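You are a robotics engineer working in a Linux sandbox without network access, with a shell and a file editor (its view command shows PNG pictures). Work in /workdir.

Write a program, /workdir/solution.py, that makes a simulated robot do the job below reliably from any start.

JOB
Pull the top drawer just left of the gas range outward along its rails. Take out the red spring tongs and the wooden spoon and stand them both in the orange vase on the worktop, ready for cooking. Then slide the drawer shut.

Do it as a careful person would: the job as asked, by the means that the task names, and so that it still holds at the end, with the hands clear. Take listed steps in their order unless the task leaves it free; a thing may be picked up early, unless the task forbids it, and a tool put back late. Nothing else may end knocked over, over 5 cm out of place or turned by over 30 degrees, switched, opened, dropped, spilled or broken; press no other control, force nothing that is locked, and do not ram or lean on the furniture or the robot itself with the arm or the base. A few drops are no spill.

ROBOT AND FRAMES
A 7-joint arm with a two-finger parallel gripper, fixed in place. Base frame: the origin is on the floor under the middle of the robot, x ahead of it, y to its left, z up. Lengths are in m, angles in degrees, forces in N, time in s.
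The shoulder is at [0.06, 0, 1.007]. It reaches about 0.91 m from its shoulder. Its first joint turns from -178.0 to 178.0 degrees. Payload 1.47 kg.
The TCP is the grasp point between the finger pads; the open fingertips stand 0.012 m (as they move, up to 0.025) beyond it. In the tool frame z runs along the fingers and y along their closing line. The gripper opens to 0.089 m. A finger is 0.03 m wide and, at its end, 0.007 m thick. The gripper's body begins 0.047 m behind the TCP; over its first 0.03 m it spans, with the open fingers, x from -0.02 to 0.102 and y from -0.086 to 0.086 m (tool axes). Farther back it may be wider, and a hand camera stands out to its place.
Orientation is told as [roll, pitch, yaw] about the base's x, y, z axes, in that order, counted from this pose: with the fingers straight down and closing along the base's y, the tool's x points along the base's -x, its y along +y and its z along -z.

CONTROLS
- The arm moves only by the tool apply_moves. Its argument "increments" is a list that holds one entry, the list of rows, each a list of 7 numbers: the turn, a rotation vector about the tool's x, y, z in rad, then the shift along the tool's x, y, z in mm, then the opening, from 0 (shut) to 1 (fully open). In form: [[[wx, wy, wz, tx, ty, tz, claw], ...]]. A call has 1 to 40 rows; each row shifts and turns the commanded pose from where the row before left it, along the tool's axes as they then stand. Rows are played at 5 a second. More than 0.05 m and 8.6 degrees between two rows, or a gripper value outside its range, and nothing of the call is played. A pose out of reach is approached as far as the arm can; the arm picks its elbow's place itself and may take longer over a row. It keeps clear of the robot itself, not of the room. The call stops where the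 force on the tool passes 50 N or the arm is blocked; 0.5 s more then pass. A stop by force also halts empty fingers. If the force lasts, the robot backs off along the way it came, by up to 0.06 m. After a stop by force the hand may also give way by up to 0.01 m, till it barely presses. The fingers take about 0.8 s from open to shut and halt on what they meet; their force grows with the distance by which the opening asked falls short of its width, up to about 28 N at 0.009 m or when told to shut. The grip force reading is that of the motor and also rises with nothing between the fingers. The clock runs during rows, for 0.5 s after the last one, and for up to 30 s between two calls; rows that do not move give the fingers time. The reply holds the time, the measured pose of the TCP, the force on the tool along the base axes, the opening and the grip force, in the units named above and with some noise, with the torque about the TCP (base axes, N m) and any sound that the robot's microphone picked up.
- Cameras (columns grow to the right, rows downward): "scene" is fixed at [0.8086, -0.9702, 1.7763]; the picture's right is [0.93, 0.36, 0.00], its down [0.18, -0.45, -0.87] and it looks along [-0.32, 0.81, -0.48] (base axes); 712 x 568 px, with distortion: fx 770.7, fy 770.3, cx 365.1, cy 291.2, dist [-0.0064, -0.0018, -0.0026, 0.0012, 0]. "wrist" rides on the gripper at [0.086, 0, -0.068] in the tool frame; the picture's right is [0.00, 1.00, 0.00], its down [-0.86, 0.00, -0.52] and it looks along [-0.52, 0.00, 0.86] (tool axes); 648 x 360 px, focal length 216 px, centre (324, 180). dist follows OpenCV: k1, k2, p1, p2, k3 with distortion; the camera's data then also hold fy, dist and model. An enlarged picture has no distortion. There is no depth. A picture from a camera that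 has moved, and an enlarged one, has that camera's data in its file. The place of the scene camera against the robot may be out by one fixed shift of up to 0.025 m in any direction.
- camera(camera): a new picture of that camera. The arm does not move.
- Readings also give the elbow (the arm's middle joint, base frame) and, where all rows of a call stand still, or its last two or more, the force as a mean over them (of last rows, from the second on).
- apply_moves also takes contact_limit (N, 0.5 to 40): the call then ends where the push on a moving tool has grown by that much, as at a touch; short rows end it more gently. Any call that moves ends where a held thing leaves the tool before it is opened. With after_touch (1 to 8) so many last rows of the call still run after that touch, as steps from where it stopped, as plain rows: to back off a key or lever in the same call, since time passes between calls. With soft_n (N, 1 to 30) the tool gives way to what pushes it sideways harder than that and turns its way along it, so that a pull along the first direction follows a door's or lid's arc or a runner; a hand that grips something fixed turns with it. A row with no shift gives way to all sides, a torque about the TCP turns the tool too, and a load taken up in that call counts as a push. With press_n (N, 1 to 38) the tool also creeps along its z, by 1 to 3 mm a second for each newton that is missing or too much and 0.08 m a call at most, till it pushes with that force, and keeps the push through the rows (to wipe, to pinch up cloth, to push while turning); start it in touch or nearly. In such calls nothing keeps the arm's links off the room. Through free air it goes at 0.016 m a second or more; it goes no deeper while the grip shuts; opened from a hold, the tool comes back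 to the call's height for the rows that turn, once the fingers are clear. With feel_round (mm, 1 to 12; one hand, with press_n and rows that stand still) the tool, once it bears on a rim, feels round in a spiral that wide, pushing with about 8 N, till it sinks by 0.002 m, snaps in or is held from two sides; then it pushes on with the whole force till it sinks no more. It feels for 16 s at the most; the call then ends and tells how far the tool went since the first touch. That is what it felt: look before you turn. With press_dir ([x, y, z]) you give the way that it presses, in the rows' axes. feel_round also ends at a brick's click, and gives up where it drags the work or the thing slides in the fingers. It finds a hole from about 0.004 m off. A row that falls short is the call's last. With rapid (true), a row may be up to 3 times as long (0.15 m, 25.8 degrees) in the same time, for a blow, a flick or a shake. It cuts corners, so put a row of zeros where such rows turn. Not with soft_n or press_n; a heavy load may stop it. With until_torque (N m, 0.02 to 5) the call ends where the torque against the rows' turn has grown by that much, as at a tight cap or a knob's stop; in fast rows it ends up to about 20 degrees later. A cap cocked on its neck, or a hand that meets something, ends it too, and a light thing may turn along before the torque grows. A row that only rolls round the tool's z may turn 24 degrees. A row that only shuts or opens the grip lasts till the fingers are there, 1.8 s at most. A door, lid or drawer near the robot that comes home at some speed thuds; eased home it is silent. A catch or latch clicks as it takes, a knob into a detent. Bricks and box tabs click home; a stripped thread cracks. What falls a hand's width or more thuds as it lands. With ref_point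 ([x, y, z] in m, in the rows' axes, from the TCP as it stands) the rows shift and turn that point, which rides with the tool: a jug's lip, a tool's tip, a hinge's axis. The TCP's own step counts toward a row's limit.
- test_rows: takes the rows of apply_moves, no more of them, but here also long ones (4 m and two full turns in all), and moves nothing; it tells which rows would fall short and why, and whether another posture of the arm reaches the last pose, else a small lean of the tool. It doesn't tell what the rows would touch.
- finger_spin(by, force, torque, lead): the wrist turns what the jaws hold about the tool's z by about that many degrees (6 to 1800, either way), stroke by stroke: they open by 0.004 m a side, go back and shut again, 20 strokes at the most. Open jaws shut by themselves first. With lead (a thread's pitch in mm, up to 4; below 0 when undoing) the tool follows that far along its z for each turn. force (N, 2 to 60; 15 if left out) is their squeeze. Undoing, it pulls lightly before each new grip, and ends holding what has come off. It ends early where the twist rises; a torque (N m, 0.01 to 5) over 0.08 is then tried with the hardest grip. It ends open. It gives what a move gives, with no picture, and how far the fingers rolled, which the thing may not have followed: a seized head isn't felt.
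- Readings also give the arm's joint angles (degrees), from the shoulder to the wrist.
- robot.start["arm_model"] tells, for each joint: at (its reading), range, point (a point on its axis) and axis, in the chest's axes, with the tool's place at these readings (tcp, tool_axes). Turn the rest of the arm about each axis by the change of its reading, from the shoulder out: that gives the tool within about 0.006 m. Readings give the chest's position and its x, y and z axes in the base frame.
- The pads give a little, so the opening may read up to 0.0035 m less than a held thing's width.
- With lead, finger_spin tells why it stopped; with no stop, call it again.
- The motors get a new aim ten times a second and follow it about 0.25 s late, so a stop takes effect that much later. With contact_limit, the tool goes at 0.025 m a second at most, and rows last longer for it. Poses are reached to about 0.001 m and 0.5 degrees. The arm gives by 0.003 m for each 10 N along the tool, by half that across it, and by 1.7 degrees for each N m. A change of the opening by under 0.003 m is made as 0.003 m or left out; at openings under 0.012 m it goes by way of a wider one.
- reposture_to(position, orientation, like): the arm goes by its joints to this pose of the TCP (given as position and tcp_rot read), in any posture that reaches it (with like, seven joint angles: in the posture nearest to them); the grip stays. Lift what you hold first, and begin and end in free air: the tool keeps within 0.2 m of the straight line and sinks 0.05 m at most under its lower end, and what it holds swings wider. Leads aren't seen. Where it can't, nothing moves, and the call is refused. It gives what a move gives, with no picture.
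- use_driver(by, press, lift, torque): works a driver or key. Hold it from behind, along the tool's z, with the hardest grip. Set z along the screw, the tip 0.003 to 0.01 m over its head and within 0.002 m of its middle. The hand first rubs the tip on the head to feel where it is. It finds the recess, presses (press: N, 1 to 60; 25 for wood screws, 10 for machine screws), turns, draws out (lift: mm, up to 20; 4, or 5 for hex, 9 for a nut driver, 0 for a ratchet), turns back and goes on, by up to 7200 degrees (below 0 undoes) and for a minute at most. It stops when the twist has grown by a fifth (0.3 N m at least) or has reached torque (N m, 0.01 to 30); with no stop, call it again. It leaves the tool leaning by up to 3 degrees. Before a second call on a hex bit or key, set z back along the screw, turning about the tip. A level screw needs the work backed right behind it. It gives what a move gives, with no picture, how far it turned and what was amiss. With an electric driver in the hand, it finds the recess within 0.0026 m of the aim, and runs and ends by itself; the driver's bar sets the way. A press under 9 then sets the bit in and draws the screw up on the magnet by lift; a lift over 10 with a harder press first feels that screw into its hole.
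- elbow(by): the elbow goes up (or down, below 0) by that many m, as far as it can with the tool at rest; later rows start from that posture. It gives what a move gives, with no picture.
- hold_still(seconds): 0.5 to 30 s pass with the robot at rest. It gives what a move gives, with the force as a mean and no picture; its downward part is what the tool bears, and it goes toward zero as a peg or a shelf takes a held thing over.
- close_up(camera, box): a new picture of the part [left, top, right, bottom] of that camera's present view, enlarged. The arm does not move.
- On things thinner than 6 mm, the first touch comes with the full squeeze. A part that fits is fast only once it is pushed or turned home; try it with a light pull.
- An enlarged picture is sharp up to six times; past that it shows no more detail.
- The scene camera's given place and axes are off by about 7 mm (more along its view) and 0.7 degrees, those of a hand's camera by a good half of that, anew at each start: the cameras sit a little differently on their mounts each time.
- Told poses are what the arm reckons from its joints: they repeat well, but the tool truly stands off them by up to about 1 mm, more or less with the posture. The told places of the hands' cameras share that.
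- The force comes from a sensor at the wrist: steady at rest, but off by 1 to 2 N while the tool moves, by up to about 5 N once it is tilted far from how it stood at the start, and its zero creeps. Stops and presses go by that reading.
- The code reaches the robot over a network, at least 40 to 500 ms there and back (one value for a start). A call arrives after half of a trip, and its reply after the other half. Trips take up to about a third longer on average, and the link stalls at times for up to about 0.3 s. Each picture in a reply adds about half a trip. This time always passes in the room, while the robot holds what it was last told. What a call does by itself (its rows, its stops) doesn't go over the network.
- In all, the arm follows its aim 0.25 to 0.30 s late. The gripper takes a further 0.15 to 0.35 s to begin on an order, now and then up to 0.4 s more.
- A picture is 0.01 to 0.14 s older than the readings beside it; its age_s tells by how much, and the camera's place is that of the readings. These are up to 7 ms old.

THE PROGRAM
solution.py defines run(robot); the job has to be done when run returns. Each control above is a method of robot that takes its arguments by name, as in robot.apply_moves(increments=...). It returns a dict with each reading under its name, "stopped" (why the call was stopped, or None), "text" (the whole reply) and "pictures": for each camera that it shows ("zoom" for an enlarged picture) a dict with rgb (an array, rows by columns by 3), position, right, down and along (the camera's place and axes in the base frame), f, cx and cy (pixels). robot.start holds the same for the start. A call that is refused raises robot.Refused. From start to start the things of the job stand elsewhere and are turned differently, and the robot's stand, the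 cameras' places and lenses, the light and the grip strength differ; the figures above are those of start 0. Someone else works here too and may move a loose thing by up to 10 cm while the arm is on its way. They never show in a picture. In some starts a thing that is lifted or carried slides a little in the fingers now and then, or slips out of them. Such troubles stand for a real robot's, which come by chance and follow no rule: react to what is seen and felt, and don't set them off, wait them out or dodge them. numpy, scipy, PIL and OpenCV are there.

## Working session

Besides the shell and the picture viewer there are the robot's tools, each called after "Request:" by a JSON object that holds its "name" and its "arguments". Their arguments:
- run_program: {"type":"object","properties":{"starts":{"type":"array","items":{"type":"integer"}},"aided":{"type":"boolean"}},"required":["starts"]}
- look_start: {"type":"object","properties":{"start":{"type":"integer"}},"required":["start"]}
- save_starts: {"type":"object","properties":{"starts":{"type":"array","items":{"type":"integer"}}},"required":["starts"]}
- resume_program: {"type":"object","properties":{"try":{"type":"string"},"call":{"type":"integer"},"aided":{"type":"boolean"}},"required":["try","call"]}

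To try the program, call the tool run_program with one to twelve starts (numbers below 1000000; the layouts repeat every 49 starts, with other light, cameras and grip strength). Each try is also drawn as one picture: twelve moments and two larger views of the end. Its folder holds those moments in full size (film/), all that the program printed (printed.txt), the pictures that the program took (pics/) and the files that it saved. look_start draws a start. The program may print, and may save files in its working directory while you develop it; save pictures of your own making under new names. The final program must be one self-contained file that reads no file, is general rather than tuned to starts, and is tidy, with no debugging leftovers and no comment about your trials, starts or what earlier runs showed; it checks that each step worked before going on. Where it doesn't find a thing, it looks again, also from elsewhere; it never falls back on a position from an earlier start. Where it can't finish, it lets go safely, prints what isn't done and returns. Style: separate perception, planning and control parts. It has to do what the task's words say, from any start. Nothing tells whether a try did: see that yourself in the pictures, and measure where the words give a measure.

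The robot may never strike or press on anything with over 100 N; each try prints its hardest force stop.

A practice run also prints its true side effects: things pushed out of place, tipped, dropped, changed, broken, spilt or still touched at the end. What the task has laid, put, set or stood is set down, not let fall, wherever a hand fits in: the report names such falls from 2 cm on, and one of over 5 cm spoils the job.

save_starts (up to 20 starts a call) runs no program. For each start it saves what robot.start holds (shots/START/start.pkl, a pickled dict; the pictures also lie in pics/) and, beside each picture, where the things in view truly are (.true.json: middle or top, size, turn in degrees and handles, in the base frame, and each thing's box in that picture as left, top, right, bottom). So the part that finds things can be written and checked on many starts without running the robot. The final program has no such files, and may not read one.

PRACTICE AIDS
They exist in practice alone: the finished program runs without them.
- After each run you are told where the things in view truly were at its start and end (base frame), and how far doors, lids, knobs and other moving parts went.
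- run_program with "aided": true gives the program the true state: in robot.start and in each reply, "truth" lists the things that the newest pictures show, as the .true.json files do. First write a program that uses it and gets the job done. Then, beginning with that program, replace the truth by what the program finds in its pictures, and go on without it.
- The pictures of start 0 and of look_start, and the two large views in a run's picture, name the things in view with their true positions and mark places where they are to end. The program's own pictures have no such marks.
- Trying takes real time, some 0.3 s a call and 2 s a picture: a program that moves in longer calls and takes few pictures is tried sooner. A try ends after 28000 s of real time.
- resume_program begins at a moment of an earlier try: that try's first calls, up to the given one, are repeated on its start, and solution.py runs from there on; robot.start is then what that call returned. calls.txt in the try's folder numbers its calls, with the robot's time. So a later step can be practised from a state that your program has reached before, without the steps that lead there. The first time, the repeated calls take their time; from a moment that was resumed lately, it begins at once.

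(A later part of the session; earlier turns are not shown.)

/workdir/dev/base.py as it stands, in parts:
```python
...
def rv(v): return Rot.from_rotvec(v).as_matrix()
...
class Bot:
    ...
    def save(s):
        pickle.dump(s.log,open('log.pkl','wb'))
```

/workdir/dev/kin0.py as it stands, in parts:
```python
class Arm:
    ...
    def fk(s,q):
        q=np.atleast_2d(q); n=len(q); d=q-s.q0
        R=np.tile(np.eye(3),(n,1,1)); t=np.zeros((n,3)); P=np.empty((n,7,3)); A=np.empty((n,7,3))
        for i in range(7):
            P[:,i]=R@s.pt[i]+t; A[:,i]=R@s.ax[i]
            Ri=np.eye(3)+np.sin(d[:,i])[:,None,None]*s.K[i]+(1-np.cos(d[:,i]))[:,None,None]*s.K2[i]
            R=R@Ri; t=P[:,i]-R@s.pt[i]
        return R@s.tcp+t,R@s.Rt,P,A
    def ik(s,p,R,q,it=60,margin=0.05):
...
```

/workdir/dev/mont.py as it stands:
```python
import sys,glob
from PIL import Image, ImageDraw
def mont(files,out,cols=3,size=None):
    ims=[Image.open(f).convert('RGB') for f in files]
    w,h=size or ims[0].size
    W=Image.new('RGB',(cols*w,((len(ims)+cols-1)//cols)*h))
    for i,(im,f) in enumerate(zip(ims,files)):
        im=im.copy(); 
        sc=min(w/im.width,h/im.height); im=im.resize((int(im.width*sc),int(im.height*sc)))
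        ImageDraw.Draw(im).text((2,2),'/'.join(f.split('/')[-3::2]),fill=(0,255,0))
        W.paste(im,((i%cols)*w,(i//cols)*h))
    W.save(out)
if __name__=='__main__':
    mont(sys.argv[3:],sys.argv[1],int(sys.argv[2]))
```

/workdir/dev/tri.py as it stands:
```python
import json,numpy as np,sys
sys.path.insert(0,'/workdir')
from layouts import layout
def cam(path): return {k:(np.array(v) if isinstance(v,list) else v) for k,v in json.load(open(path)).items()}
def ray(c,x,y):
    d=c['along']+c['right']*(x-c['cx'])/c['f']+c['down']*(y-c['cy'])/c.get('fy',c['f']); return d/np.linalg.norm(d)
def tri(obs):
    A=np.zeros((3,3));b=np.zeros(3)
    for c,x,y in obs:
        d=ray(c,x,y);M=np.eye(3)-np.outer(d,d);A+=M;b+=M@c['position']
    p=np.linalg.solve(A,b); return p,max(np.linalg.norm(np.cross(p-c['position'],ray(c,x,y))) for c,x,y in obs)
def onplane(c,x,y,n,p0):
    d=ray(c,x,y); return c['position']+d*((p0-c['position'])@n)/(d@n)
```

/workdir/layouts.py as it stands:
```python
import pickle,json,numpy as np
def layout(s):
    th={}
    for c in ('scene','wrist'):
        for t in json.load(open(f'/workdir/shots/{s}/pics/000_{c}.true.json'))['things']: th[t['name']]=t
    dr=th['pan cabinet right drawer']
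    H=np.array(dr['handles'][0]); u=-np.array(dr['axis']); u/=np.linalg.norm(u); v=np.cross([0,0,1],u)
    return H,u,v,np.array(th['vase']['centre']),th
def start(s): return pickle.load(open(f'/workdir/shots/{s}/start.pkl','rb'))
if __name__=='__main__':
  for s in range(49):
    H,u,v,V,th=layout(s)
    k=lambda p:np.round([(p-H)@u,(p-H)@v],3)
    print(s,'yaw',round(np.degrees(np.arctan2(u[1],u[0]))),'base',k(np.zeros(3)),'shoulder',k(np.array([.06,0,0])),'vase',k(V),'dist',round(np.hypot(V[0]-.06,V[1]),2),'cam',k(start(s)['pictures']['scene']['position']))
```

```bash
cd /workdir; grep -E "refused|^rep|want" runs/007_start32/printed.txt | cut -c1-200; cat > /tmp/t.py <<'E'
import sys; sys.path.insert(0,'/workdir/dev'); sys.path.insert(0,'/workdir')
exec(open('/workdir/dev/base.py').read()+open('/workdir/dev/kin0.py').read())
np.set_printoptions(precision=1,suppress=True,linewidth=200)
L=pickle.load(open('/workdir/runs/007_start32/log.pkl','rb'))
a=Arm(L[0][1])
def minnorm(q,p1,R1,n=10):
    p0,R0_,_,_=a.fk(q); w=Rot.from_matrix(R1@R0_[0].T).as_rotvec()
    for i in range(1,n+1):
        q,e=a.ik(p0[0]+(p1-p0[0])*i/n,rv(w*i/n)@R0_[0],q,margin=0)
    return q[0]
for (t0,r0),(t1,r1) in zip(L[:-1],L[1:]):
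    q0=np.radians(r0['joint angles']);q1=np.radians(r1['joint angles'])
    p1,R1,_,_=a.fk(q1)
    if t1=='rep': print('fk err',(p1[0]-r1['position'])*1000); continue
    qm=minnorm(q0,p1[0],R1[0])
    print(t1,np.degrees(q1),'dq',np.degrees(q1-q0),'diff',np.degrees(q1-qm))
E
python3 /tmp/t.py | head -64
```

```text
rep t 3.4 [0.0075, -0.4396, 1.0357] [-22.9, 30.7, 55.4] F [-2.2, 0.0, 0.3] w 0.0887 0.0 q [-87.7, -30.8, -10.8, 149.3, 6.9, 24.4, 14.2]  []
  want [-89.1 -30.7  -9.1 149.4   8.3  24.4  13.1]
refused it found no way there; nothing moved
refused it found no way there; nothing moved
rep t 18.6 [-0.0029, -0.3888, 1.1709] [-6.4, -3.9, 15.0] F [-0.7, -0.3, -0.1] w 0.0887 0.0 q [-156.7, -23.4, 39.1, 100.6, 21.9, 95.7, 48.0]  []
  want [-162.   -25.3   42.   100.4   24.4   96.7   45.9]
rep t 33.9 [0.1787, -0.4325, 1.0834] [16.9, -9.0, 172.9] F [-1.7, 0.5, 0.3] w 0.0887 0.0 q [-36.3, -16.8, -26.4, 116.8, -25.7, 70.8, -49.6]  []
  want [-36.5 -16.9 -26.1 117.  -25.8  70.7 -49.5]
rep t 48.5 [-0.119, -0.3831, 1.1397] [-6.2, 11.9, 112.5] F [-0.7, -0.4, -0.1] w 0.0887 0.0 q [-51.8, -24.7, -54.6, 102.5, -7.8, 86.6, -37.9]  []
  want [-52.  -24.2 -54.7 102.3  -7.5  86.7 -38.2]
rep t 65.8 [-0.127, -0.3866, 1.0306] [17.9, 39.9, 88.5] F [-2.7, 0.8, 0.9] w 0.0887 0.1 q [-118.1, -35.1, 2.6, 157.4, -1.9, 14.6, -15.6]  []
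  want [-118.8  -35.2    3.6  157.5   -0.2   14.6  -16.7]
rep t 81.0 [0.0818, -0.3738, 1.0809] [7.4, -0.8, 160.8] F [-0.4, 0.3, -0.1] w 0.0887 0.1 q [-54.6, -28.3, -22.9, 124.1, -15.8, 76.9, -53.5]  []
  want [-55.7 -28.3 -22.1 124.3 -15.3  76.7 -53.9]
refused it found no way there; nothing moved
rep t 96.2 [0.106, -0.4164, 1.0647] [-7.1, 30.2, 92.4] F [-2.0, -0.2, 0.1] w 0.0887 0.0 q [-136.9, -45.5, 38.7, 139.7, 49.5, 57.1, -35.5]  []
  want [-141.9  -48.7   41.2  139.3   53.5   60.6  -38.2]
fk err [-0.5 -0.1  0.6]
still [-87.7 -30.8 -10.7 149.3   6.8  24.4  14.3] dq [ 0.   0.   0.1  0.  -0.1  0.   0.1] diff [ 0. -0. -0.  0. -0. -0.  0.]
row [-87.  -26.7  -8.9 145.8   6.9  23.8  16.7] dq [ 0.7  4.1  1.8 -3.5  0.1 -0.6  2.4] diff [ 0.1 -0.  -0.1 -0.  -0.1 -0.   0.1]
row [-86.4 -22.6  -7.4 142.    6.7  23.4  18.8] dq [ 0.6  4.1  1.5 -3.8 -0.2 -0.4  2.1] diff [ 0.1 -0.  -0.1  0.  -0.1 -0.   0.1]
row [-86.1 -18.7  -5.8 138.    6.2  23.3  21.2] dq [ 0.3  3.9  1.6 -4.  -0.5 -0.1  2.4] diff [ 0.1 -0.  -0.1 -0.  -0.1 -0.   0.1]
row [-85.9 -14.6  -4.5 133.9   5.4  23.4  23.5] dq [ 0.2  4.1  1.3 -4.1 -0.8  0.1  2.3] diff [ 0.2 -0.  -0.2 -0.  -0.1 -0.   0.1]
back [-86.8 -31.  -11.5 149.6   5.8  24.2  15. ] dq [ -0.9 -16.4  -7.   15.7   0.4   0.8  -8.5] diff [ 0.5 -0.1 -0.5  0.  -0.6 -0.   0.4]
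row [-87.4 -28.4  -7.7 152.7   5.4  13.9  19.1] dq [ -0.6   2.6   3.8   3.1  -0.4 -10.3   4.1] diff [ 0.1  0.  -0.1 -0.  -0.1 -0.   0.1]
row [-88.9 -23.9  -2.8 154.9   5.    2.9  23.9] dq [ -1.5   4.5   4.9   2.2  -0.4 -11.    4.8] diff [ 0.   0.  -0.1 -0.  -0.2 -0.   0.2]
row [-97.1 -18.6   8.2 155.4   3.9  -7.   30.3] dq [-8.2  5.3 11.   0.5 -1.1 -9.9  6.4] diff [-0.  -0.  -0.1  0.  -0.3 -0.   0.3]
row [-117.4  -13.5   32.5  154.6    9.1  -17.4   31.9] dq [-20.3   5.1  24.3  -0.8   5.2 -10.4   1.6] diff [-0.8 -0.1  0.5  0.  -1.3  0.   1.2]
back [-85.  -32.  -13.3 150.7   3.1  23.9  16.9] dq [ 32.4 -18.5 -45.8  -3.9  -6.   41.3 -15. ] diff [-2.4  0.3  2.5 -0.   3.1  0.  -2.3]
fk err [-0.   0.1 -0.5]
still [-156.6  -23.4   39.   100.6   21.9   95.7   48. ] dq [ 0.1  0.  -0.1  0.   0.   0.   0. ] diff [ 0.1  0.  -0.1  0.  -0.  -0.   0. ]
row [-151.3  -18.1   35.7   94.5   17.8   97.7   51.1] dq [ 5.3  5.3 -3.3 -6.1 -4.1  2.   3.1] diff [ 6.4  1.6 -4.1  0.2 -2.2 -0.8  1.9]
row [-151.4  -13.9   36.    87.7   15.6  100.9   52.4] dq [-0.1  4.2  0.3 -6.8 -2.2  3.2  1.3] diff [ 0.6  0.1 -0.4  0.  -0.2 -0.   0.1]
row [-151.    -9.3   36.7   80.2   13.1  104.4   54.1] dq [ 0.4  4.6  0.7 -7.5 -2.5  3.5  1.7] diff [ 0.7  0.1 -0.5 -0.  -0.1 -0.   0.1]
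row [-149.9   -3.5   38.    71.2    9.6  108.5   56.5] dq [ 1.1  5.8  1.3 -9.  -3.5  4.1  2.4] diff [ 0.6  0.1 -0.5 -0.  -0.1  0.   0.1]
back [-146.3  -20.8   32.4  101.    18.1   94.1   51.5] dq [  3.6 -17.3  -5.6  29.8   8.5 -14.4  -5. ] diff [ 2.6  0.6 -1.7  0.1 -0.9 -0.3  0.8]
row [-144.   -27.7   28.3  109.8   24.2   90.6   48.3] dq [ 2.3 -6.9 -4.1  8.8  6.1 -3.5 -3.2] diff [ 0.5  0.1 -0.3  0.  -0.2 -0.1  0.2]
row [-141.6  -33.9   25.1  117.8   29.5   87.5   45.7] dq [ 2.4 -6.2 -3.2  8.   5.3 -3.1 -2.6] diff [ 0.4  0.1 -0.2  0.  -0.2 -0.1  0.2]
row [-140.3  -40.3   23.3  125.5   35.3   85.3   43.6] dq [ 1.3 -6.4 -1.8  7.7  5.8 -2.2 -2.1] diff [-0.9 -0.2  0.5 -0.1  0.4  0.3 -0.4]
row [-137.6  -46.    21.5  132.6   39.7   82.8   42.3] dq [ 2.7 -5.7 -1.8  7.1  4.4 -2.5 -1.3] diff [ 0.5  0.1 -0.2  0.  -0.2 -0.2  0.2]
back [-145.2  -21.1   30.8  101.6   18.2   93.9   51. ] dq [ -7.6  24.9   9.3 -31.  -21.5  11.1   8.7] diff [ 0.7  0.2 -0.5  0.  -0.2 -0.1  0.2]
fk err [-0.6 -0.4  0.1]
still [-36.4 -16.9 -26.3 116.8 -25.6  70.8 -49.5] dq [-0.1 -0.1  0.1  0.   0.1  0.   0.1] diff [-0.1  0.   0.1  0.   0.  -0.  -0. ]
row [-36.7 -17.6 -26.8 114.1 -25.5  73.6 -51.7] dq [-0.3 -0.7 -0.5 -2.7  0.1  2.8 -2.2] diff [ 0.1 -0.  -0.  -0.  -0.   0.   0. ]
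row [-37.  -18.  -27.3 110.8 -25.3  76.6 -54. ] dq [-0.3 -0.4 -0.5 -3.3  0.2  3.  -2.3] diff [ 0.  0. -0. -0. -0.  0.  0.]
row [-37.2 -18.  -28.  107.3 -25.1  79.5 -56.6] dq [-0.2  0.  -0.7 -3.5  0.2  2.9 -2.6] diff [ 0.1 -0.  -0.1 -0.  -0.   0.   0. ]
row [-37.5 -17.6 -28.9 103.5 -24.7  82.2 -59. ] dq [-0.3  0.4 -0.9 -3.8  0.4  2.7 -2.4] diff [ 0. -0. -0. -0. -0.  0.  0.]
back [-36.  -16.9 -26.5 116.8 -25.8  70.9 -49.4] dq [  1.5   0.7   2.4  13.3  -1.1 -11.3   9.6] diff [ 0.2 -0.  -0.1 -0.  -0.1  0.   0. ]
row [-35.9 -20.4 -26.2 116.1 -23.7  72.6 -49. ] dq [ 0.1 -3.5  0.3 -0.7  2.1  1.7  0.4] diff [ 0. -0. -0. -0. -0.  0.  0.]
row [-36.  -23.7 -26.1 115.2 -21.5  74.2 -48. ] dq [-0.1 -3.3  0.1 -0.9  2.2  1.6  1. ] diff [ 0.1 -0.  -0.1 -0.  -0.   0.   0. ]
row [-36.1 -27.  -26.  114.1 -19.3  75.8 -47.3] dq [-0.1 -3.3  0.1 -1.1  2.2  1.6  0.7] diff [ 0. -0. -0. -0. -0.  0.  0.]
row [-36.2 -29.9 -25.8 112.8 -17.1  77.6 -46.3] dq [-0.1 -2.9  0.2 -1.3  2.2  1.8  1. ] diff [ 0. -0. -0. -0. -0.  0.  0.]
back [-35.3 -16.2 -26.7 116.1 -25.5  71.  -49.1] dq [ 0.9 13.7 -0.9  3.3 -8.4 -6.6 -2.8] diff [ 0.2 -0.  -0.2 -0.  -0.1  0.   0.1]
fk err [-0.5  0.  -0. ]
still [-51.8 -24.7 -54.6 102.5  -7.8  86.6 -37.9] dq [0. 0. 0. 0. 0. 0. 0.] diff [0. 0. 0. 0. 0. 0. 0.]
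row [-50.1 -22.6 -59.6  99.3  -6.8  87.7 -41.8] dq [ 1.7  2.1 -5.  -3.2  1.   1.1 -3.9] diff [ 0. -0. -0. -0. -0.  0.  0.]
row [-47.7 -20.3 -65.6  95.8  -5.5  88.8 -45.9] dq [ 2.4  2.3 -6.  -3.5  1.3  1.1 -4.1] diff [ 0.  0. -0. -0.  0.  0. -0.]
row [-43.5 -17.6 -73.7  92.   -3.8  90.  -50.2] dq [ 4.2  2.7 -8.1 -3.8  1.7  1.2 -4.3] diff [-0.   0.1 -0.  -0.   0.1  0.  -0.1]
row [-35.8 -15.1 -85.3  87.9  -1.7  91.4 -54.4] dq [  7.7   2.5 -11.6  -4.1   2.1   1.4  -4.2] diff [-0.4  1.4 -0.8 -0.   1.4 -0.  -1.1]
back [-53.6 -23.4 -53.9 102.4  -6.5  86.4 -39.1] dq [-17.8  -8.3  31.4  14.5  -4.8  -5.   15.3] diff [ 0.1 -0.  -0.  -0.  -0.1  0.   0. ]
row [-53.6 -21.8 -55.3  97.1  -4.4  92.5 -37.2] dq [ 0.   1.6 -1.4 -5.3  2.1  6.1  1.9] diff [ 0. -0. -0. -0. -0.  0.  0.]
row [-53.1 -19.2 -58.1  91.   -1.9  98.9 -35.6] dq [ 0.5  2.6 -2.8 -6.1  2.5  6.4  1.6] diff [ 0.1 -0.  -0.1 -0.  -0.   0.   0. ]
row [-51.8 -15.6 -62.8  84.3   1.6 105.3 -34.9] dq [ 1.3  3.6 -4.7 -6.7  3.5  6.4  0.7] diff [ 0.1  0.  -0.1 -0.  -0.   0.   0. ]
row [-49.1  -9.8 -71.9  76.6   7.  112.4 -35.7] dq [ 2.7  5.8 -9.1 -7.7  5.4  7.1 -0.8] diff [ 0.  0. -0. -0.  0.  0. -0.]
back [-53.5 -23.8 -53.8 102.6  -7.   86.7 -38.9] dq [ -4.4 -14.   18.1  26.  -14.  -25.7  -3.2] diff [ 0.3 -0.2 -0.2 -0.  -0.2  0.   0.2]
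fk err [-0.3  0.   0.4]
still [-118.1  -35.1    2.6  157.3   -1.9   14.7  -15.6] dq [ 0.   0.   0.  -0.1  0.   0.1  0. ] diff [ 0.  0. -0. -0. -0.  0.  0.]
row [-118.4  -37.2    6.   160.9   -2.2   13.2  -12.2] dq [-0.3 -2.1  3.4  3.6 -0.3 -1.5  3.4] diff [ 0.1  0.  -0.1 -0.  -0.3  0.   0.2]
row [-118.7  -39.2    9.6  164.2   -2.2   11.9   -8.8] dq [-0.3 -2.   3.6  3.3  0.  -1.3  3.4] diff [ 0.   0.  -0.1 -0.  -0.1  0.   0.1]
row [-118.6  -40.9   13.4  167.3   -2.    10.6   -5.1] dq [ 0.1 -1.7  3.8  3.1  0.2 -1.3  3.7] diff [ 0.1  0.  -0.1 -0.  -0.2  0.   0.1]
row [-118.2  -42.6   17.5  170.    -1.6    9.5   -1.1] dq [ 0.4 -1.7  4.1  2.7  0.4 -1.1  4. ] diff [ 0.   0.  -0.1 -0.  -0.2  0.   0.1]
back [-117.3  -35.     1.8  157.2   -3.2   14.9  -14.6] dq [  0.9   7.6 -15.7 -12.8  -1.6   5.4 -13.5] diff [ 0.3  0.  -0.4 -0.  -0.6  0.   0.4]
row [-115.5  -30.6   -2.3  156.4   -0.7   13.1  -15.5] dq [ 1.8  4.4 -4.1 -0.8  2.5 -1.8 -0.9] diff [ 0.1 -0.  -0.1 -0.  -0.2  0.   0.1]
row [-112.4  -26.2   -7.5  155.1    2.5   12.2  -17.5] dq [ 3.1  4.4 -5.2 -1.3  3.2 -0.9 -2. ] diff [ 0.1 -0.  -0.2 -0.  -0.2 -0.   0.1]
row [-108.1  -22.1  -13.4  154.3    6.8   10.5  -20. ] dq [ 4.3  4.1 -5.9 -0.8  4.3 -1.7 -2.5] diff [ 0.2 -0.  -0.2  0.  -0.2 -0.   0.2]
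row [-101.6  -18.1  -21.2  152.6   13.4   10.3  -24.6] dq [ 6.5  4.  -7.8 -1.7  6.6 -0.2 -4.6] diff [ 0.1 -0.  -0.2  0.  -0.1 -0.   0.1]
back [-117.2  -34.3    0.9  156.3   -2.6   15.2  -15.7] dq [-15.6 -16.2  22.1   3.7 -16.    4.9   8.9] diff [-0.7 -0.   0.9  0.   1.4 -0.  -1. ]
fk err [-0.2  0.  -0.1]
still [-54.7 -28.3 -22.9 124.1 -15.7  76.9 -53.5] dq [-0.1  0.   0.   0.   0.1  0.   0. ] diff [-0.1  0.   0.1  0.   0.  -0.  -0. ]
row [-55.  -28.2 -24.5 127.6 -16.5  73.2 -54.2] dq [-0.3  0.1 -1.6  3.5 -0.8 -3.7 -0.7] diff [ 0.2 -0.  -0.1 -0.  -0.1  0.   0.1]
row [-55.4 -27.8 -26.2 130.9 -17.3  69.2 -54.9] dq [-0.4  0.4 -1.7  3.3 -0.8 -4.  -0.7] diff [ 0.1 -0.  -0.1 -0.  -0.1  0.   0. ]Exception ignored on flushing sys.stdout:
BrokenPipeError: [Errno 32] Broken pipe
```

```bash
cd /workdir; python3 dev/mont.py pics/a.png 3 shots/{0,2,13,14,7,20}/pics/000_scene.png
```

```text
(no output)
```

View /workdir/pics/a.png

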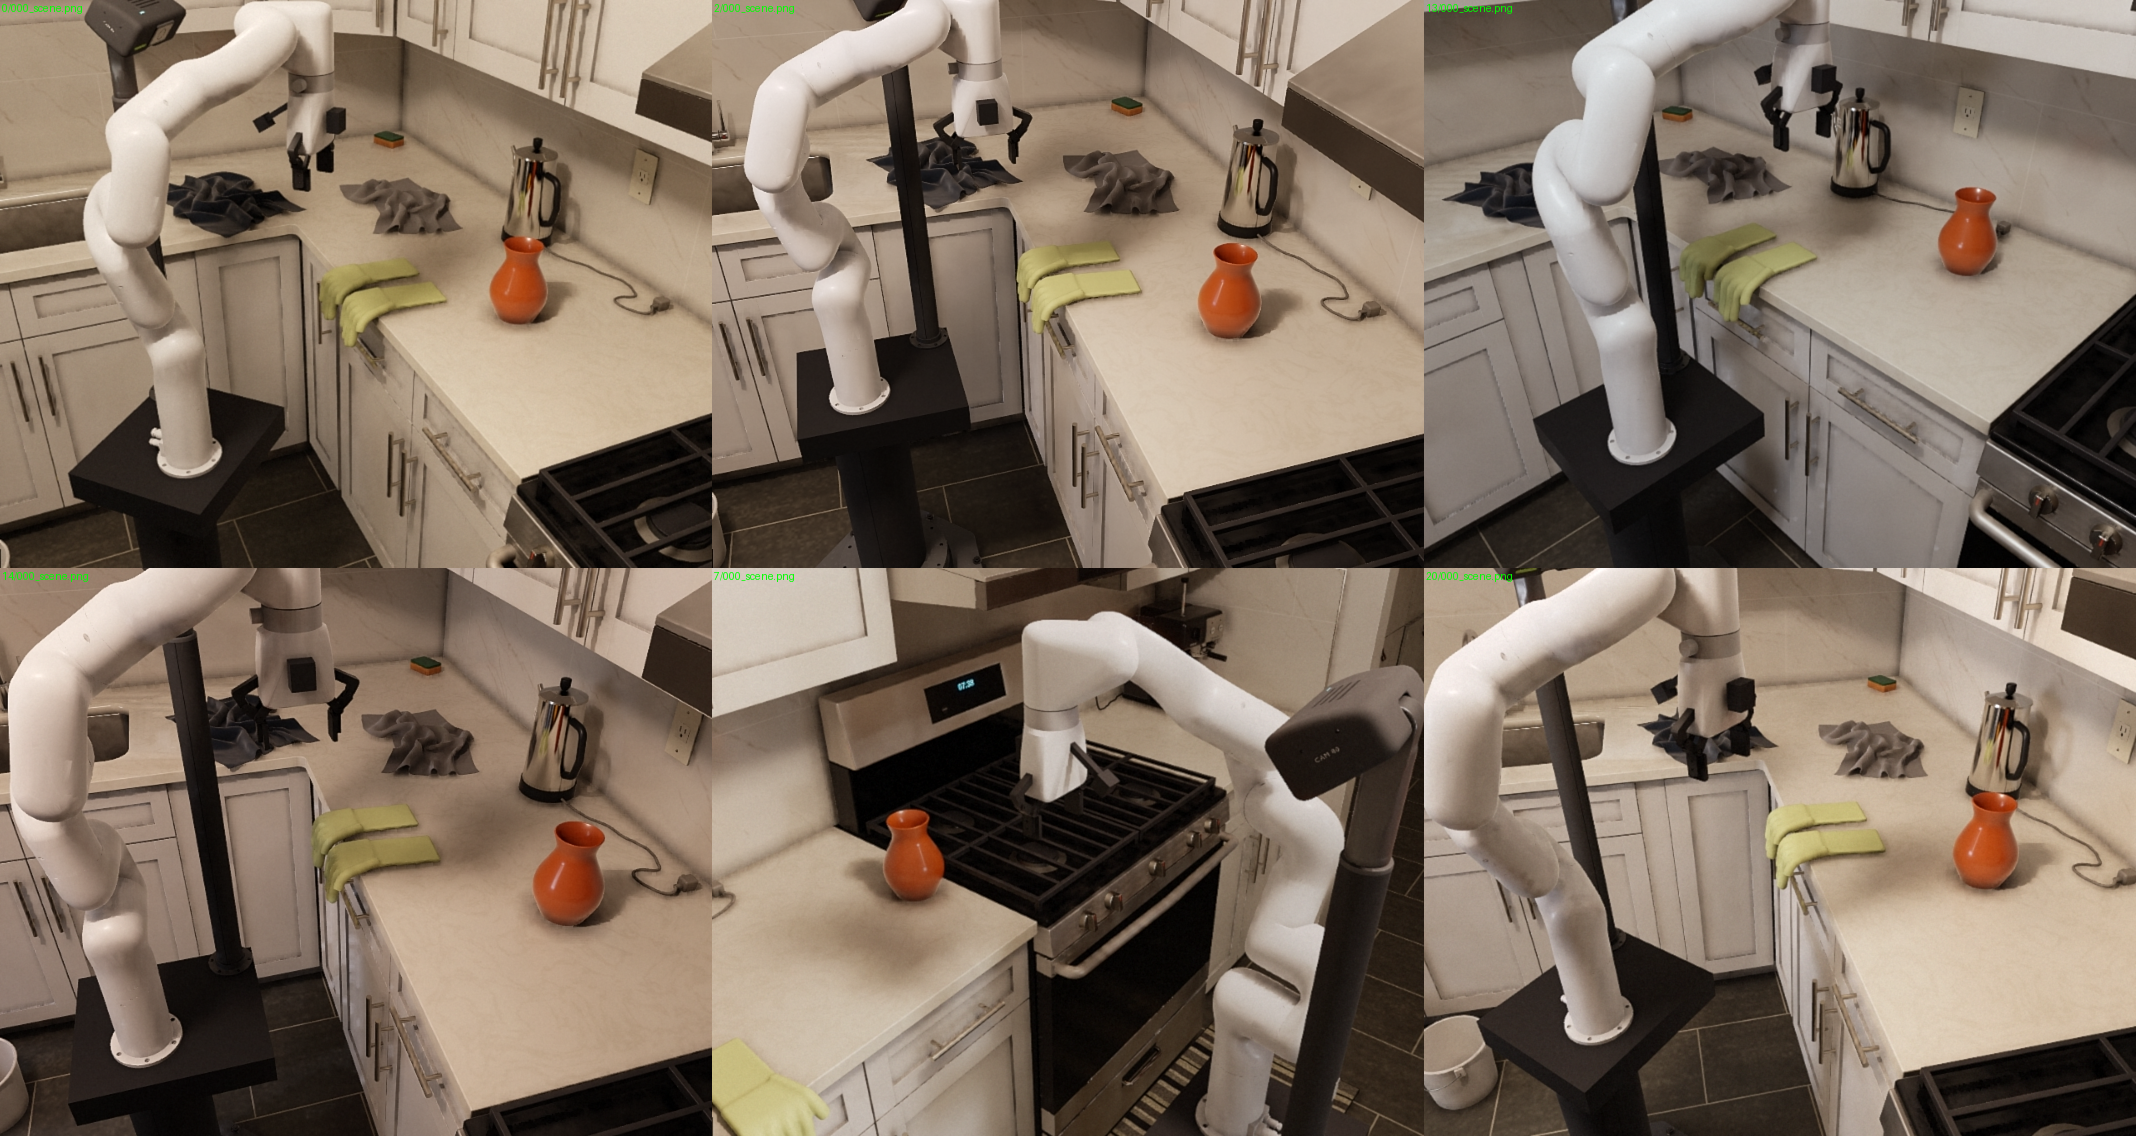

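```bash
cd /workdir; cat > /tmp/t.py <<'E'
import sys; sys.path.insert(0,'/workdir/dev')
from tri import *
S=(0,2,13,14,7,20)
C={n:cam(f'/workdir/shots/{n}/pics/000_scene.json') for n in S}
off={n:((i%3)*712,(i//3)*568) for i,n in enumerate(S)}
Z=np.array([0,0,1.])
def P(name,n,x,y,z):
    p=onplane(C[n],x-off[n][0],y-off[n][1],Z,Z*z); H,u,v,V,_=layout(n); print(name,n,p.round(3),'K',np.round([(p-H)@u,(p-H)@v],3))
def T(name,*o):
    p,e=tri([(C[n],x-off[n][0],y-off[n][1]) for n,x,y in o]); print(name,p.round(3),round(e,4))
def TK(name,*o):
    obs=[]
    for n,x,y in o:
        H,u,v,V,_=layout(n); M=np.array([u,v,Z]); c=dict(C[n]); c['position']=M@(c['position']-H*[1,1,0])
        for k in ('right','down','along'): c[k]=M@c[k]
        obs.append((c,x-off[n][0],y-off[n][1]))
    p,e=tri(obs); print(name,p.round(3),round(e,4))
for n,pts in {0:[(69,470),(203,515),(284,406),(189,457)],2:[(797,440),(968,403),(797,352),(929,340),(859,394)],13:[(1534,416),(1612,511),(1763,412),(1642,442)],14:[(69,1101),(275,1061),(79,981),(230,963),(146,1039)],20:[(1478,1020),(1590,1093),(1714,973)]}.items():
    for x,y in pts: P('plate',n,x,y,.74)
T('corner',(0,203,515),(2,797,440),(13,1612,511),(14,69,1101),(20,1590,1093))
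T('mast collar',(0,122,101),(2,896,68),(14,181,635),(7,1365,868),(20,1527,605))
T('head',(0,135,15),(7,1335,730))
TK('hood corner low',(0,635,113),(2,1283,131),(14,642,679),(7,978,609),(20,2053,621))
TK('hood corner up',(0,642,75),(2,1288,87),(14,650,634))
TK('oven handle',(0,497,555),(13,1980,498),(7,1066,970))
# gripper
from layouts import start
for n,name,pts in ((2,'yz',[(934,135),(1031,118),(952,131),(1012,128),(977,100),(997,124),(957,75),(1001,75)]),(0,'xz',[(252,122),(275,122),(262,132),(289,145),(334,140),(346,110),(346,131),(289,85),(332,85),(301,190)])):
    d=start(n); tcp=np.array(d['position'])
    for x,y in pts:
        nn=np.array([1.,0,0]) if name=='yz' else np.array([0,1.,0])
        p=onplane(C[n],x-off[n][0],y-off[n][1],nn,tcp); print(name,(x,y),((p-tcp)*[-1,1,-1]).round(3))
E
python3 /tmp/t.py; python3 -c "
from PIL import Image
a=Image.open('shots/0/pics/000_scene.png').crop((220,0,380,200)).resize((640,800),Image.LANCZOS)
b=Image.open('shots/14/pics/000_scene.png').crop((215,0,375,200)).resize((640,800),Image.LANCZOS)
c=Image.open('shots/10/pics/000_scene.png').crop((420,20,660,320)).resize((640,800),Image.LANCZOS)
W=Image.new('RGB',(1920,800));[W.paste(x,(640*i,0)) for i,x in enumerate((a,b,c))];W.save('pics/a.png')"
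```

```text
plate 0 [-0.148 -0.111  0.74 ] K [-0.67   0.322]
plate 0 [ 0.16  -0.119  0.74 ] K [-0.458  0.099]
plate 0 [0.153 0.224 0.74 ] K [-0.221  0.347]
plate 0 [0.05  0.007 0.74 ] K [-0.447  0.266]
plate 2 [ 0.159 -0.164  0.74 ] K [-0.601  0.288]
plate 2 [0.145 0.183 0.74 ] K [-0.254  0.302]
plate 2 [-0.145 -0.167  0.74 ] K [-0.604  0.592]
plate 2 [-0.105  0.133  0.74 ] K [-0.304  0.552]
plate 2 [ 0.049 -0.037  0.74 ] K [-0.474  0.398]
plate 13 [-0.159 -0.12   0.74 ] K [-0.457  0.505]
plate 13 [ 0.149 -0.125  0.74 ] K [-0.462  0.197]
plate 13 [0.144 0.216 0.74 ] K [-0.121  0.202]
plate 13 [ 0.048 -0.003  0.74 ] K [-0.34   0.298]
plate 14 [ 0.179 -0.139  0.74 ] K [-0.576  0.067]
plate 14 [0.192 0.202 0.74 ] K [-0.235  0.054]
plate 14 [-0.105 -0.14   0.74 ] K [-0.577  0.351]
plate 14 [-0.074  0.154  0.74 ] K [-0.283  0.32 ]
plate 14 [ 0.081 -0.014  0.74 ] K [-0.451  0.165]
plate 20 [-0.141 -0.113  0.74 ] K [-0.666  0.216]
plate 20 [ 0.164 -0.114  0.74 ] K [-0.451 -0.   ]
plate 20 [0.157 0.231 0.74 ] K [-0.212  0.249]
corner [ 0.188 -0.14   0.772] 0.0184
mast collar [-0.096  0.157  1.402] 0.0454
head [-0.056  0.199  1.536] 0.0212
hood corner low [ 0.116 -0.187  1.49 ] 0.0219
hood corner up [ 0.042 -0.284  1.566] 0.0135
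oven handle [-0.03  -0.22   0.771] 0.0098
yz (934, 135) [-0.    -0.121 -0.058]
yz (1031, 118) [-0.     0.051 -0.07 ]
yz (952, 131) [-0.    -0.089 -0.061]
yz (1012, 128) [-0.     0.016 -0.056]
yz (977, 100) [-0.    -0.042 -0.112]
yz (997, 124) [-0.    -0.01  -0.066]
yz (957, 75) [-0.    -0.073 -0.157]
yz (1001, 75) [-0.     0.002 -0.151]
xz (252, 122) [ 0.116  0.    -0.079]
xz (275, 122) [ 0.071  0.    -0.083]
xz (262, 132) [ 0.098  0.    -0.063]
xz (289, 145) [ 0.047  0.    -0.046]
xz (334, 140) [-0.037  0.    -0.065]
xz (346, 110) [-0.06   0.    -0.118]
xz (346, 131) [-0.059  0.    -0.083]
xz (289, 85) [ 0.042  0.    -0.149]
xz (332, 85) [-0.036  0.    -0.156]
xz (301, 190) [0.028 0.    0.034]
```

View /workdir/pics/a.png

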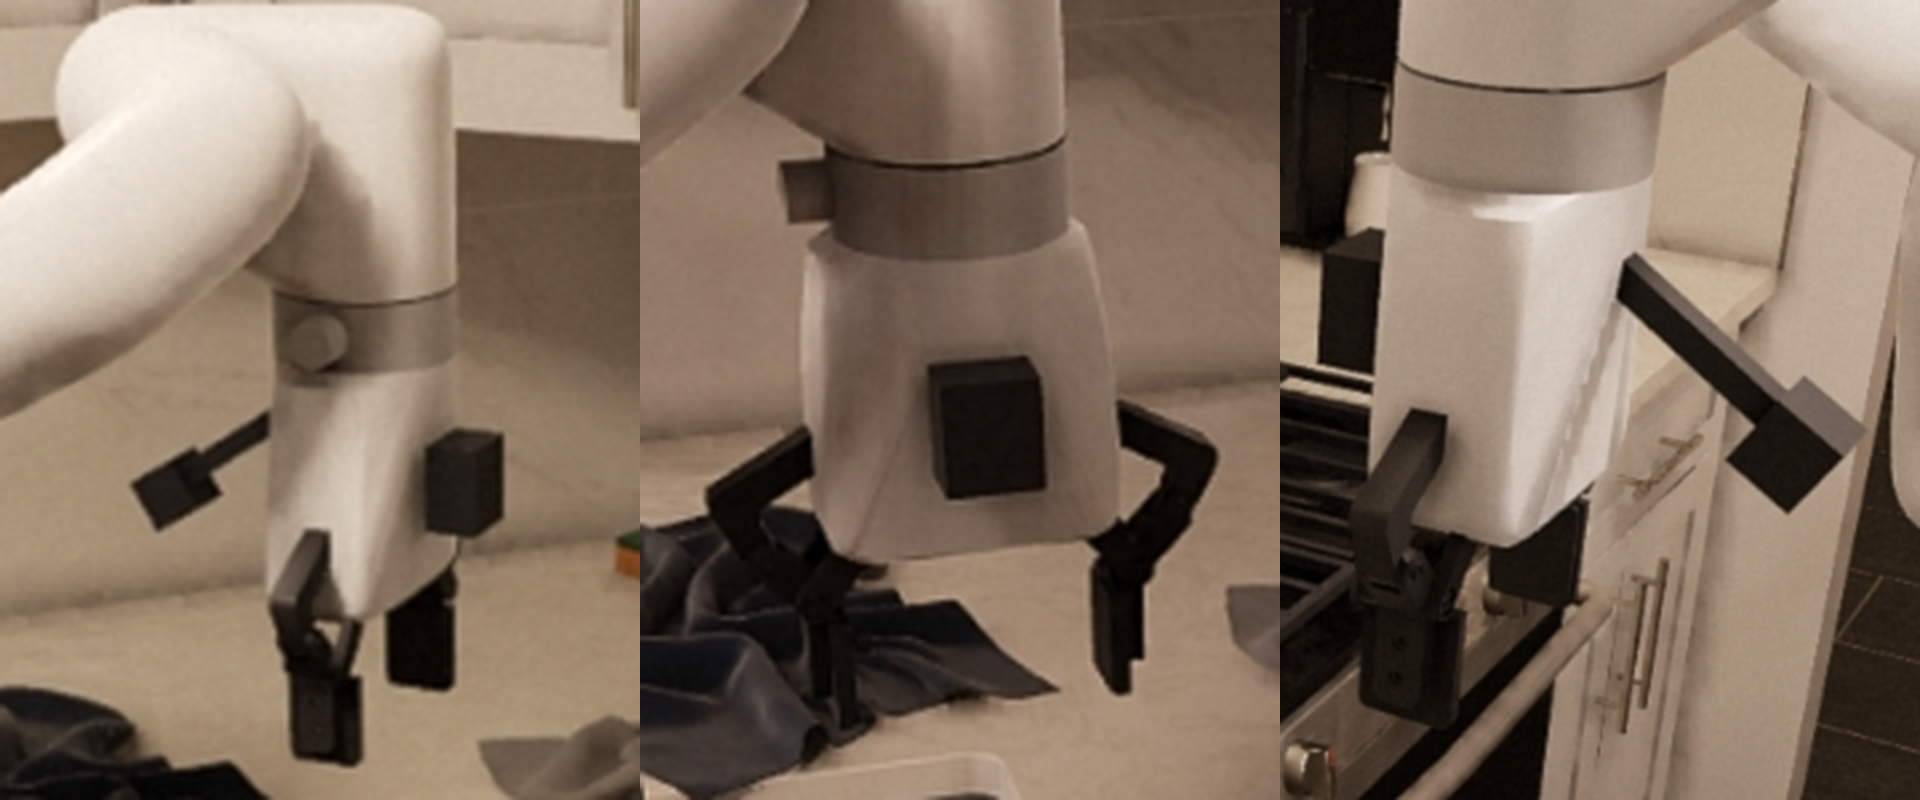

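```bash
cd /workdir
cat > /tmp/t.py <<'E'
import sys; sys.path.insert(0,'/workdir/dev'); sys.path.insert(0,'/workdir')
exec(open('/workdir/dev/base.py').read()+open('/workdir/dev/kin0.py').read())
from layouts import start,layout
from tri import *
def caps(a,b,r,r2=None):
    a=np.array(a,float);b=np.array(b,float);r2=r2 or r; n=int(np.ceil(np.linalg.norm(b-a)/(0.9*r)))+1
    return [(a+(b-a)*t,r+(r2-r)*t) for t in np.linspace(0,1,n)]
# relative to shoulder at q=0
LINKS={0:caps((0,0,-.23),(0,0,-.11),.055),1:caps((0,0,-.07),(0,0,0),.055),2:caps((0,.06,0),(0,.07,.05),.055)+caps((0,.06,.06),(0,0,.17),.055),
3:caps((0,0,.2),(.0525,0,.293),.052),4:caps((.0525,-.06,.293),(-.025,-.05,.36),.052)+caps((-.025,-.04,.38),(-.025,0,.46),.048),5:caps((-.025,0,.48),(-.025,.04,.56),.042)+caps((-.025,.04,.56),(-.025,.04,.6355),.045),6:caps((-.025,-.01,.6355),(-.101,0,.6355),.045)+caps((-.101,0,.62),(-.101,0,.72),.042)}
def draw(s,shift=(0,0,0)):
    d=start(s); a=Arm(d); q=np.radians(d['joint angles']); c=d['pictures']['scene']; im=c['rgb'].copy()
    _,_,P0,A0=a.fk(np.zeros(7)); P0=P0[0];A0=A0[0]
    R=np.eye(3);t=np.zeros(3)
    cols=[(255,0,0),(0,160,0),(0,0,255),(255,0,255),(0,200,200),(200,200,0),(255,128,0)]
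    for i in range(7):
        for p,r in LINKS[i]:
            w=R@(p+P0[0])+t-c['position']+shift; z=w@c['along']
            cv2.circle(im,(int(c['cx']+c['f']*(w@c['right'])/z),int(c['cy']+c['f']*(w@c['down'])/z)),int(c['f']*r/z),cols[i],1,cv2.LINE_AA)
        w=R@P0[i]+t; R=R@rv(A0[i]*q[i]); t=w-R@P0[i]
    return im
ims=[draw(s) for s in (0,13,7,9,17,22)]
cv2.imwrite('/workdir/pics/a.png',np.vstack([np.hstack(ims[:3]),np.hstack(ims[3:])])[...,::-1])
H,u,v,V,_=layout(9); H=H-0.1765*u
k=lambda p:np.round([(p-H)@u,(p-H)@v,p[2]],3)
C={n:cam(f'/workdir/runs/006_start9/pics/{n:03d}_wrist.json') for n in (23,25,28)}
off={23:(1296,360),25:(0,720),28:(1296,720)}
def T(name,*o):
    p,e=tri([(C[n],x-off[n][0],y-off[n][1]) for n,x,y in o]); print(name,k(p),round(e,4))
T('front top outer R',(25,534,934),(23,1624,675))
T('front top inner R',(25,535,918),(23,1637,671))
T('box top front L',(25,174,911),(28,1371,928))
T('box top front R',(25,481,912),(28,1881,930))
T('floor front L',(25,222,893),(28,1479,897))
T('floor front R',(25,430,894),(28,1767,899))
for x,y in((121,917),(122,934),(534,934)): print(k(onplane(C[25],x,y-720,Z,Z*.862)))
for x,y in((1371,928),(1371,908),(1881,930),(1356,722),(1366,722),(1600,944),(1600,976)): print(k(onplane(C[28],x-1296,y-720,Z,Z*.83)),k(onplane(C[28],x-1296,y-720,Z,Z*.862)))
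H,u,v,V,_=layout(0);c=start(0)['pictures']['scene']
for x,y in((300,233),(0,275),(520,478),(389,143),(400,135)): print(k(onplane(c,x,y,Z,Z*.914)))
E
python3 /tmp/t.py
```

```text
front top outer R [ 0.034 -0.21   0.872] 0.0022
front top inner R [ 0.051 -0.206  0.876] 0.0021
box top front L [0.052 0.175 0.839] 0.0
box top front R [ 0.05  -0.182  0.837] 0.0
floor front L [0.067 0.17  0.729] 0.0006
floor front R [ 0.064 -0.175  0.729] 0.0008
[0.048 0.214 0.862]
[0.03  0.215 0.862]
[ 0.03  -0.222  0.862]
[0.05  0.185 0.83 ] [0.056 0.147 0.862]
[0.065 0.183 0.83 ] [0.068 0.146 0.862]
[ 0.048 -0.192  0.83 ] [ 0.055 -0.152  0.862]
[0.193 0.182 0.83 ] [0.17  0.145 0.862]
[0.193 0.175 0.83 ] [0.17  0.139 0.862]
[0.038 0.016 0.83 ] [0.047 0.013 0.862]
[0.013 0.016 0.83 ] [0.027 0.013 0.862]
[-0.007  0.826  0.914]
[-0.746  0.888  0.914]
[ 0.003 -0.204  0.914]
[0.535 1.418 0.914]
[0.611 1.485 0.914]
```

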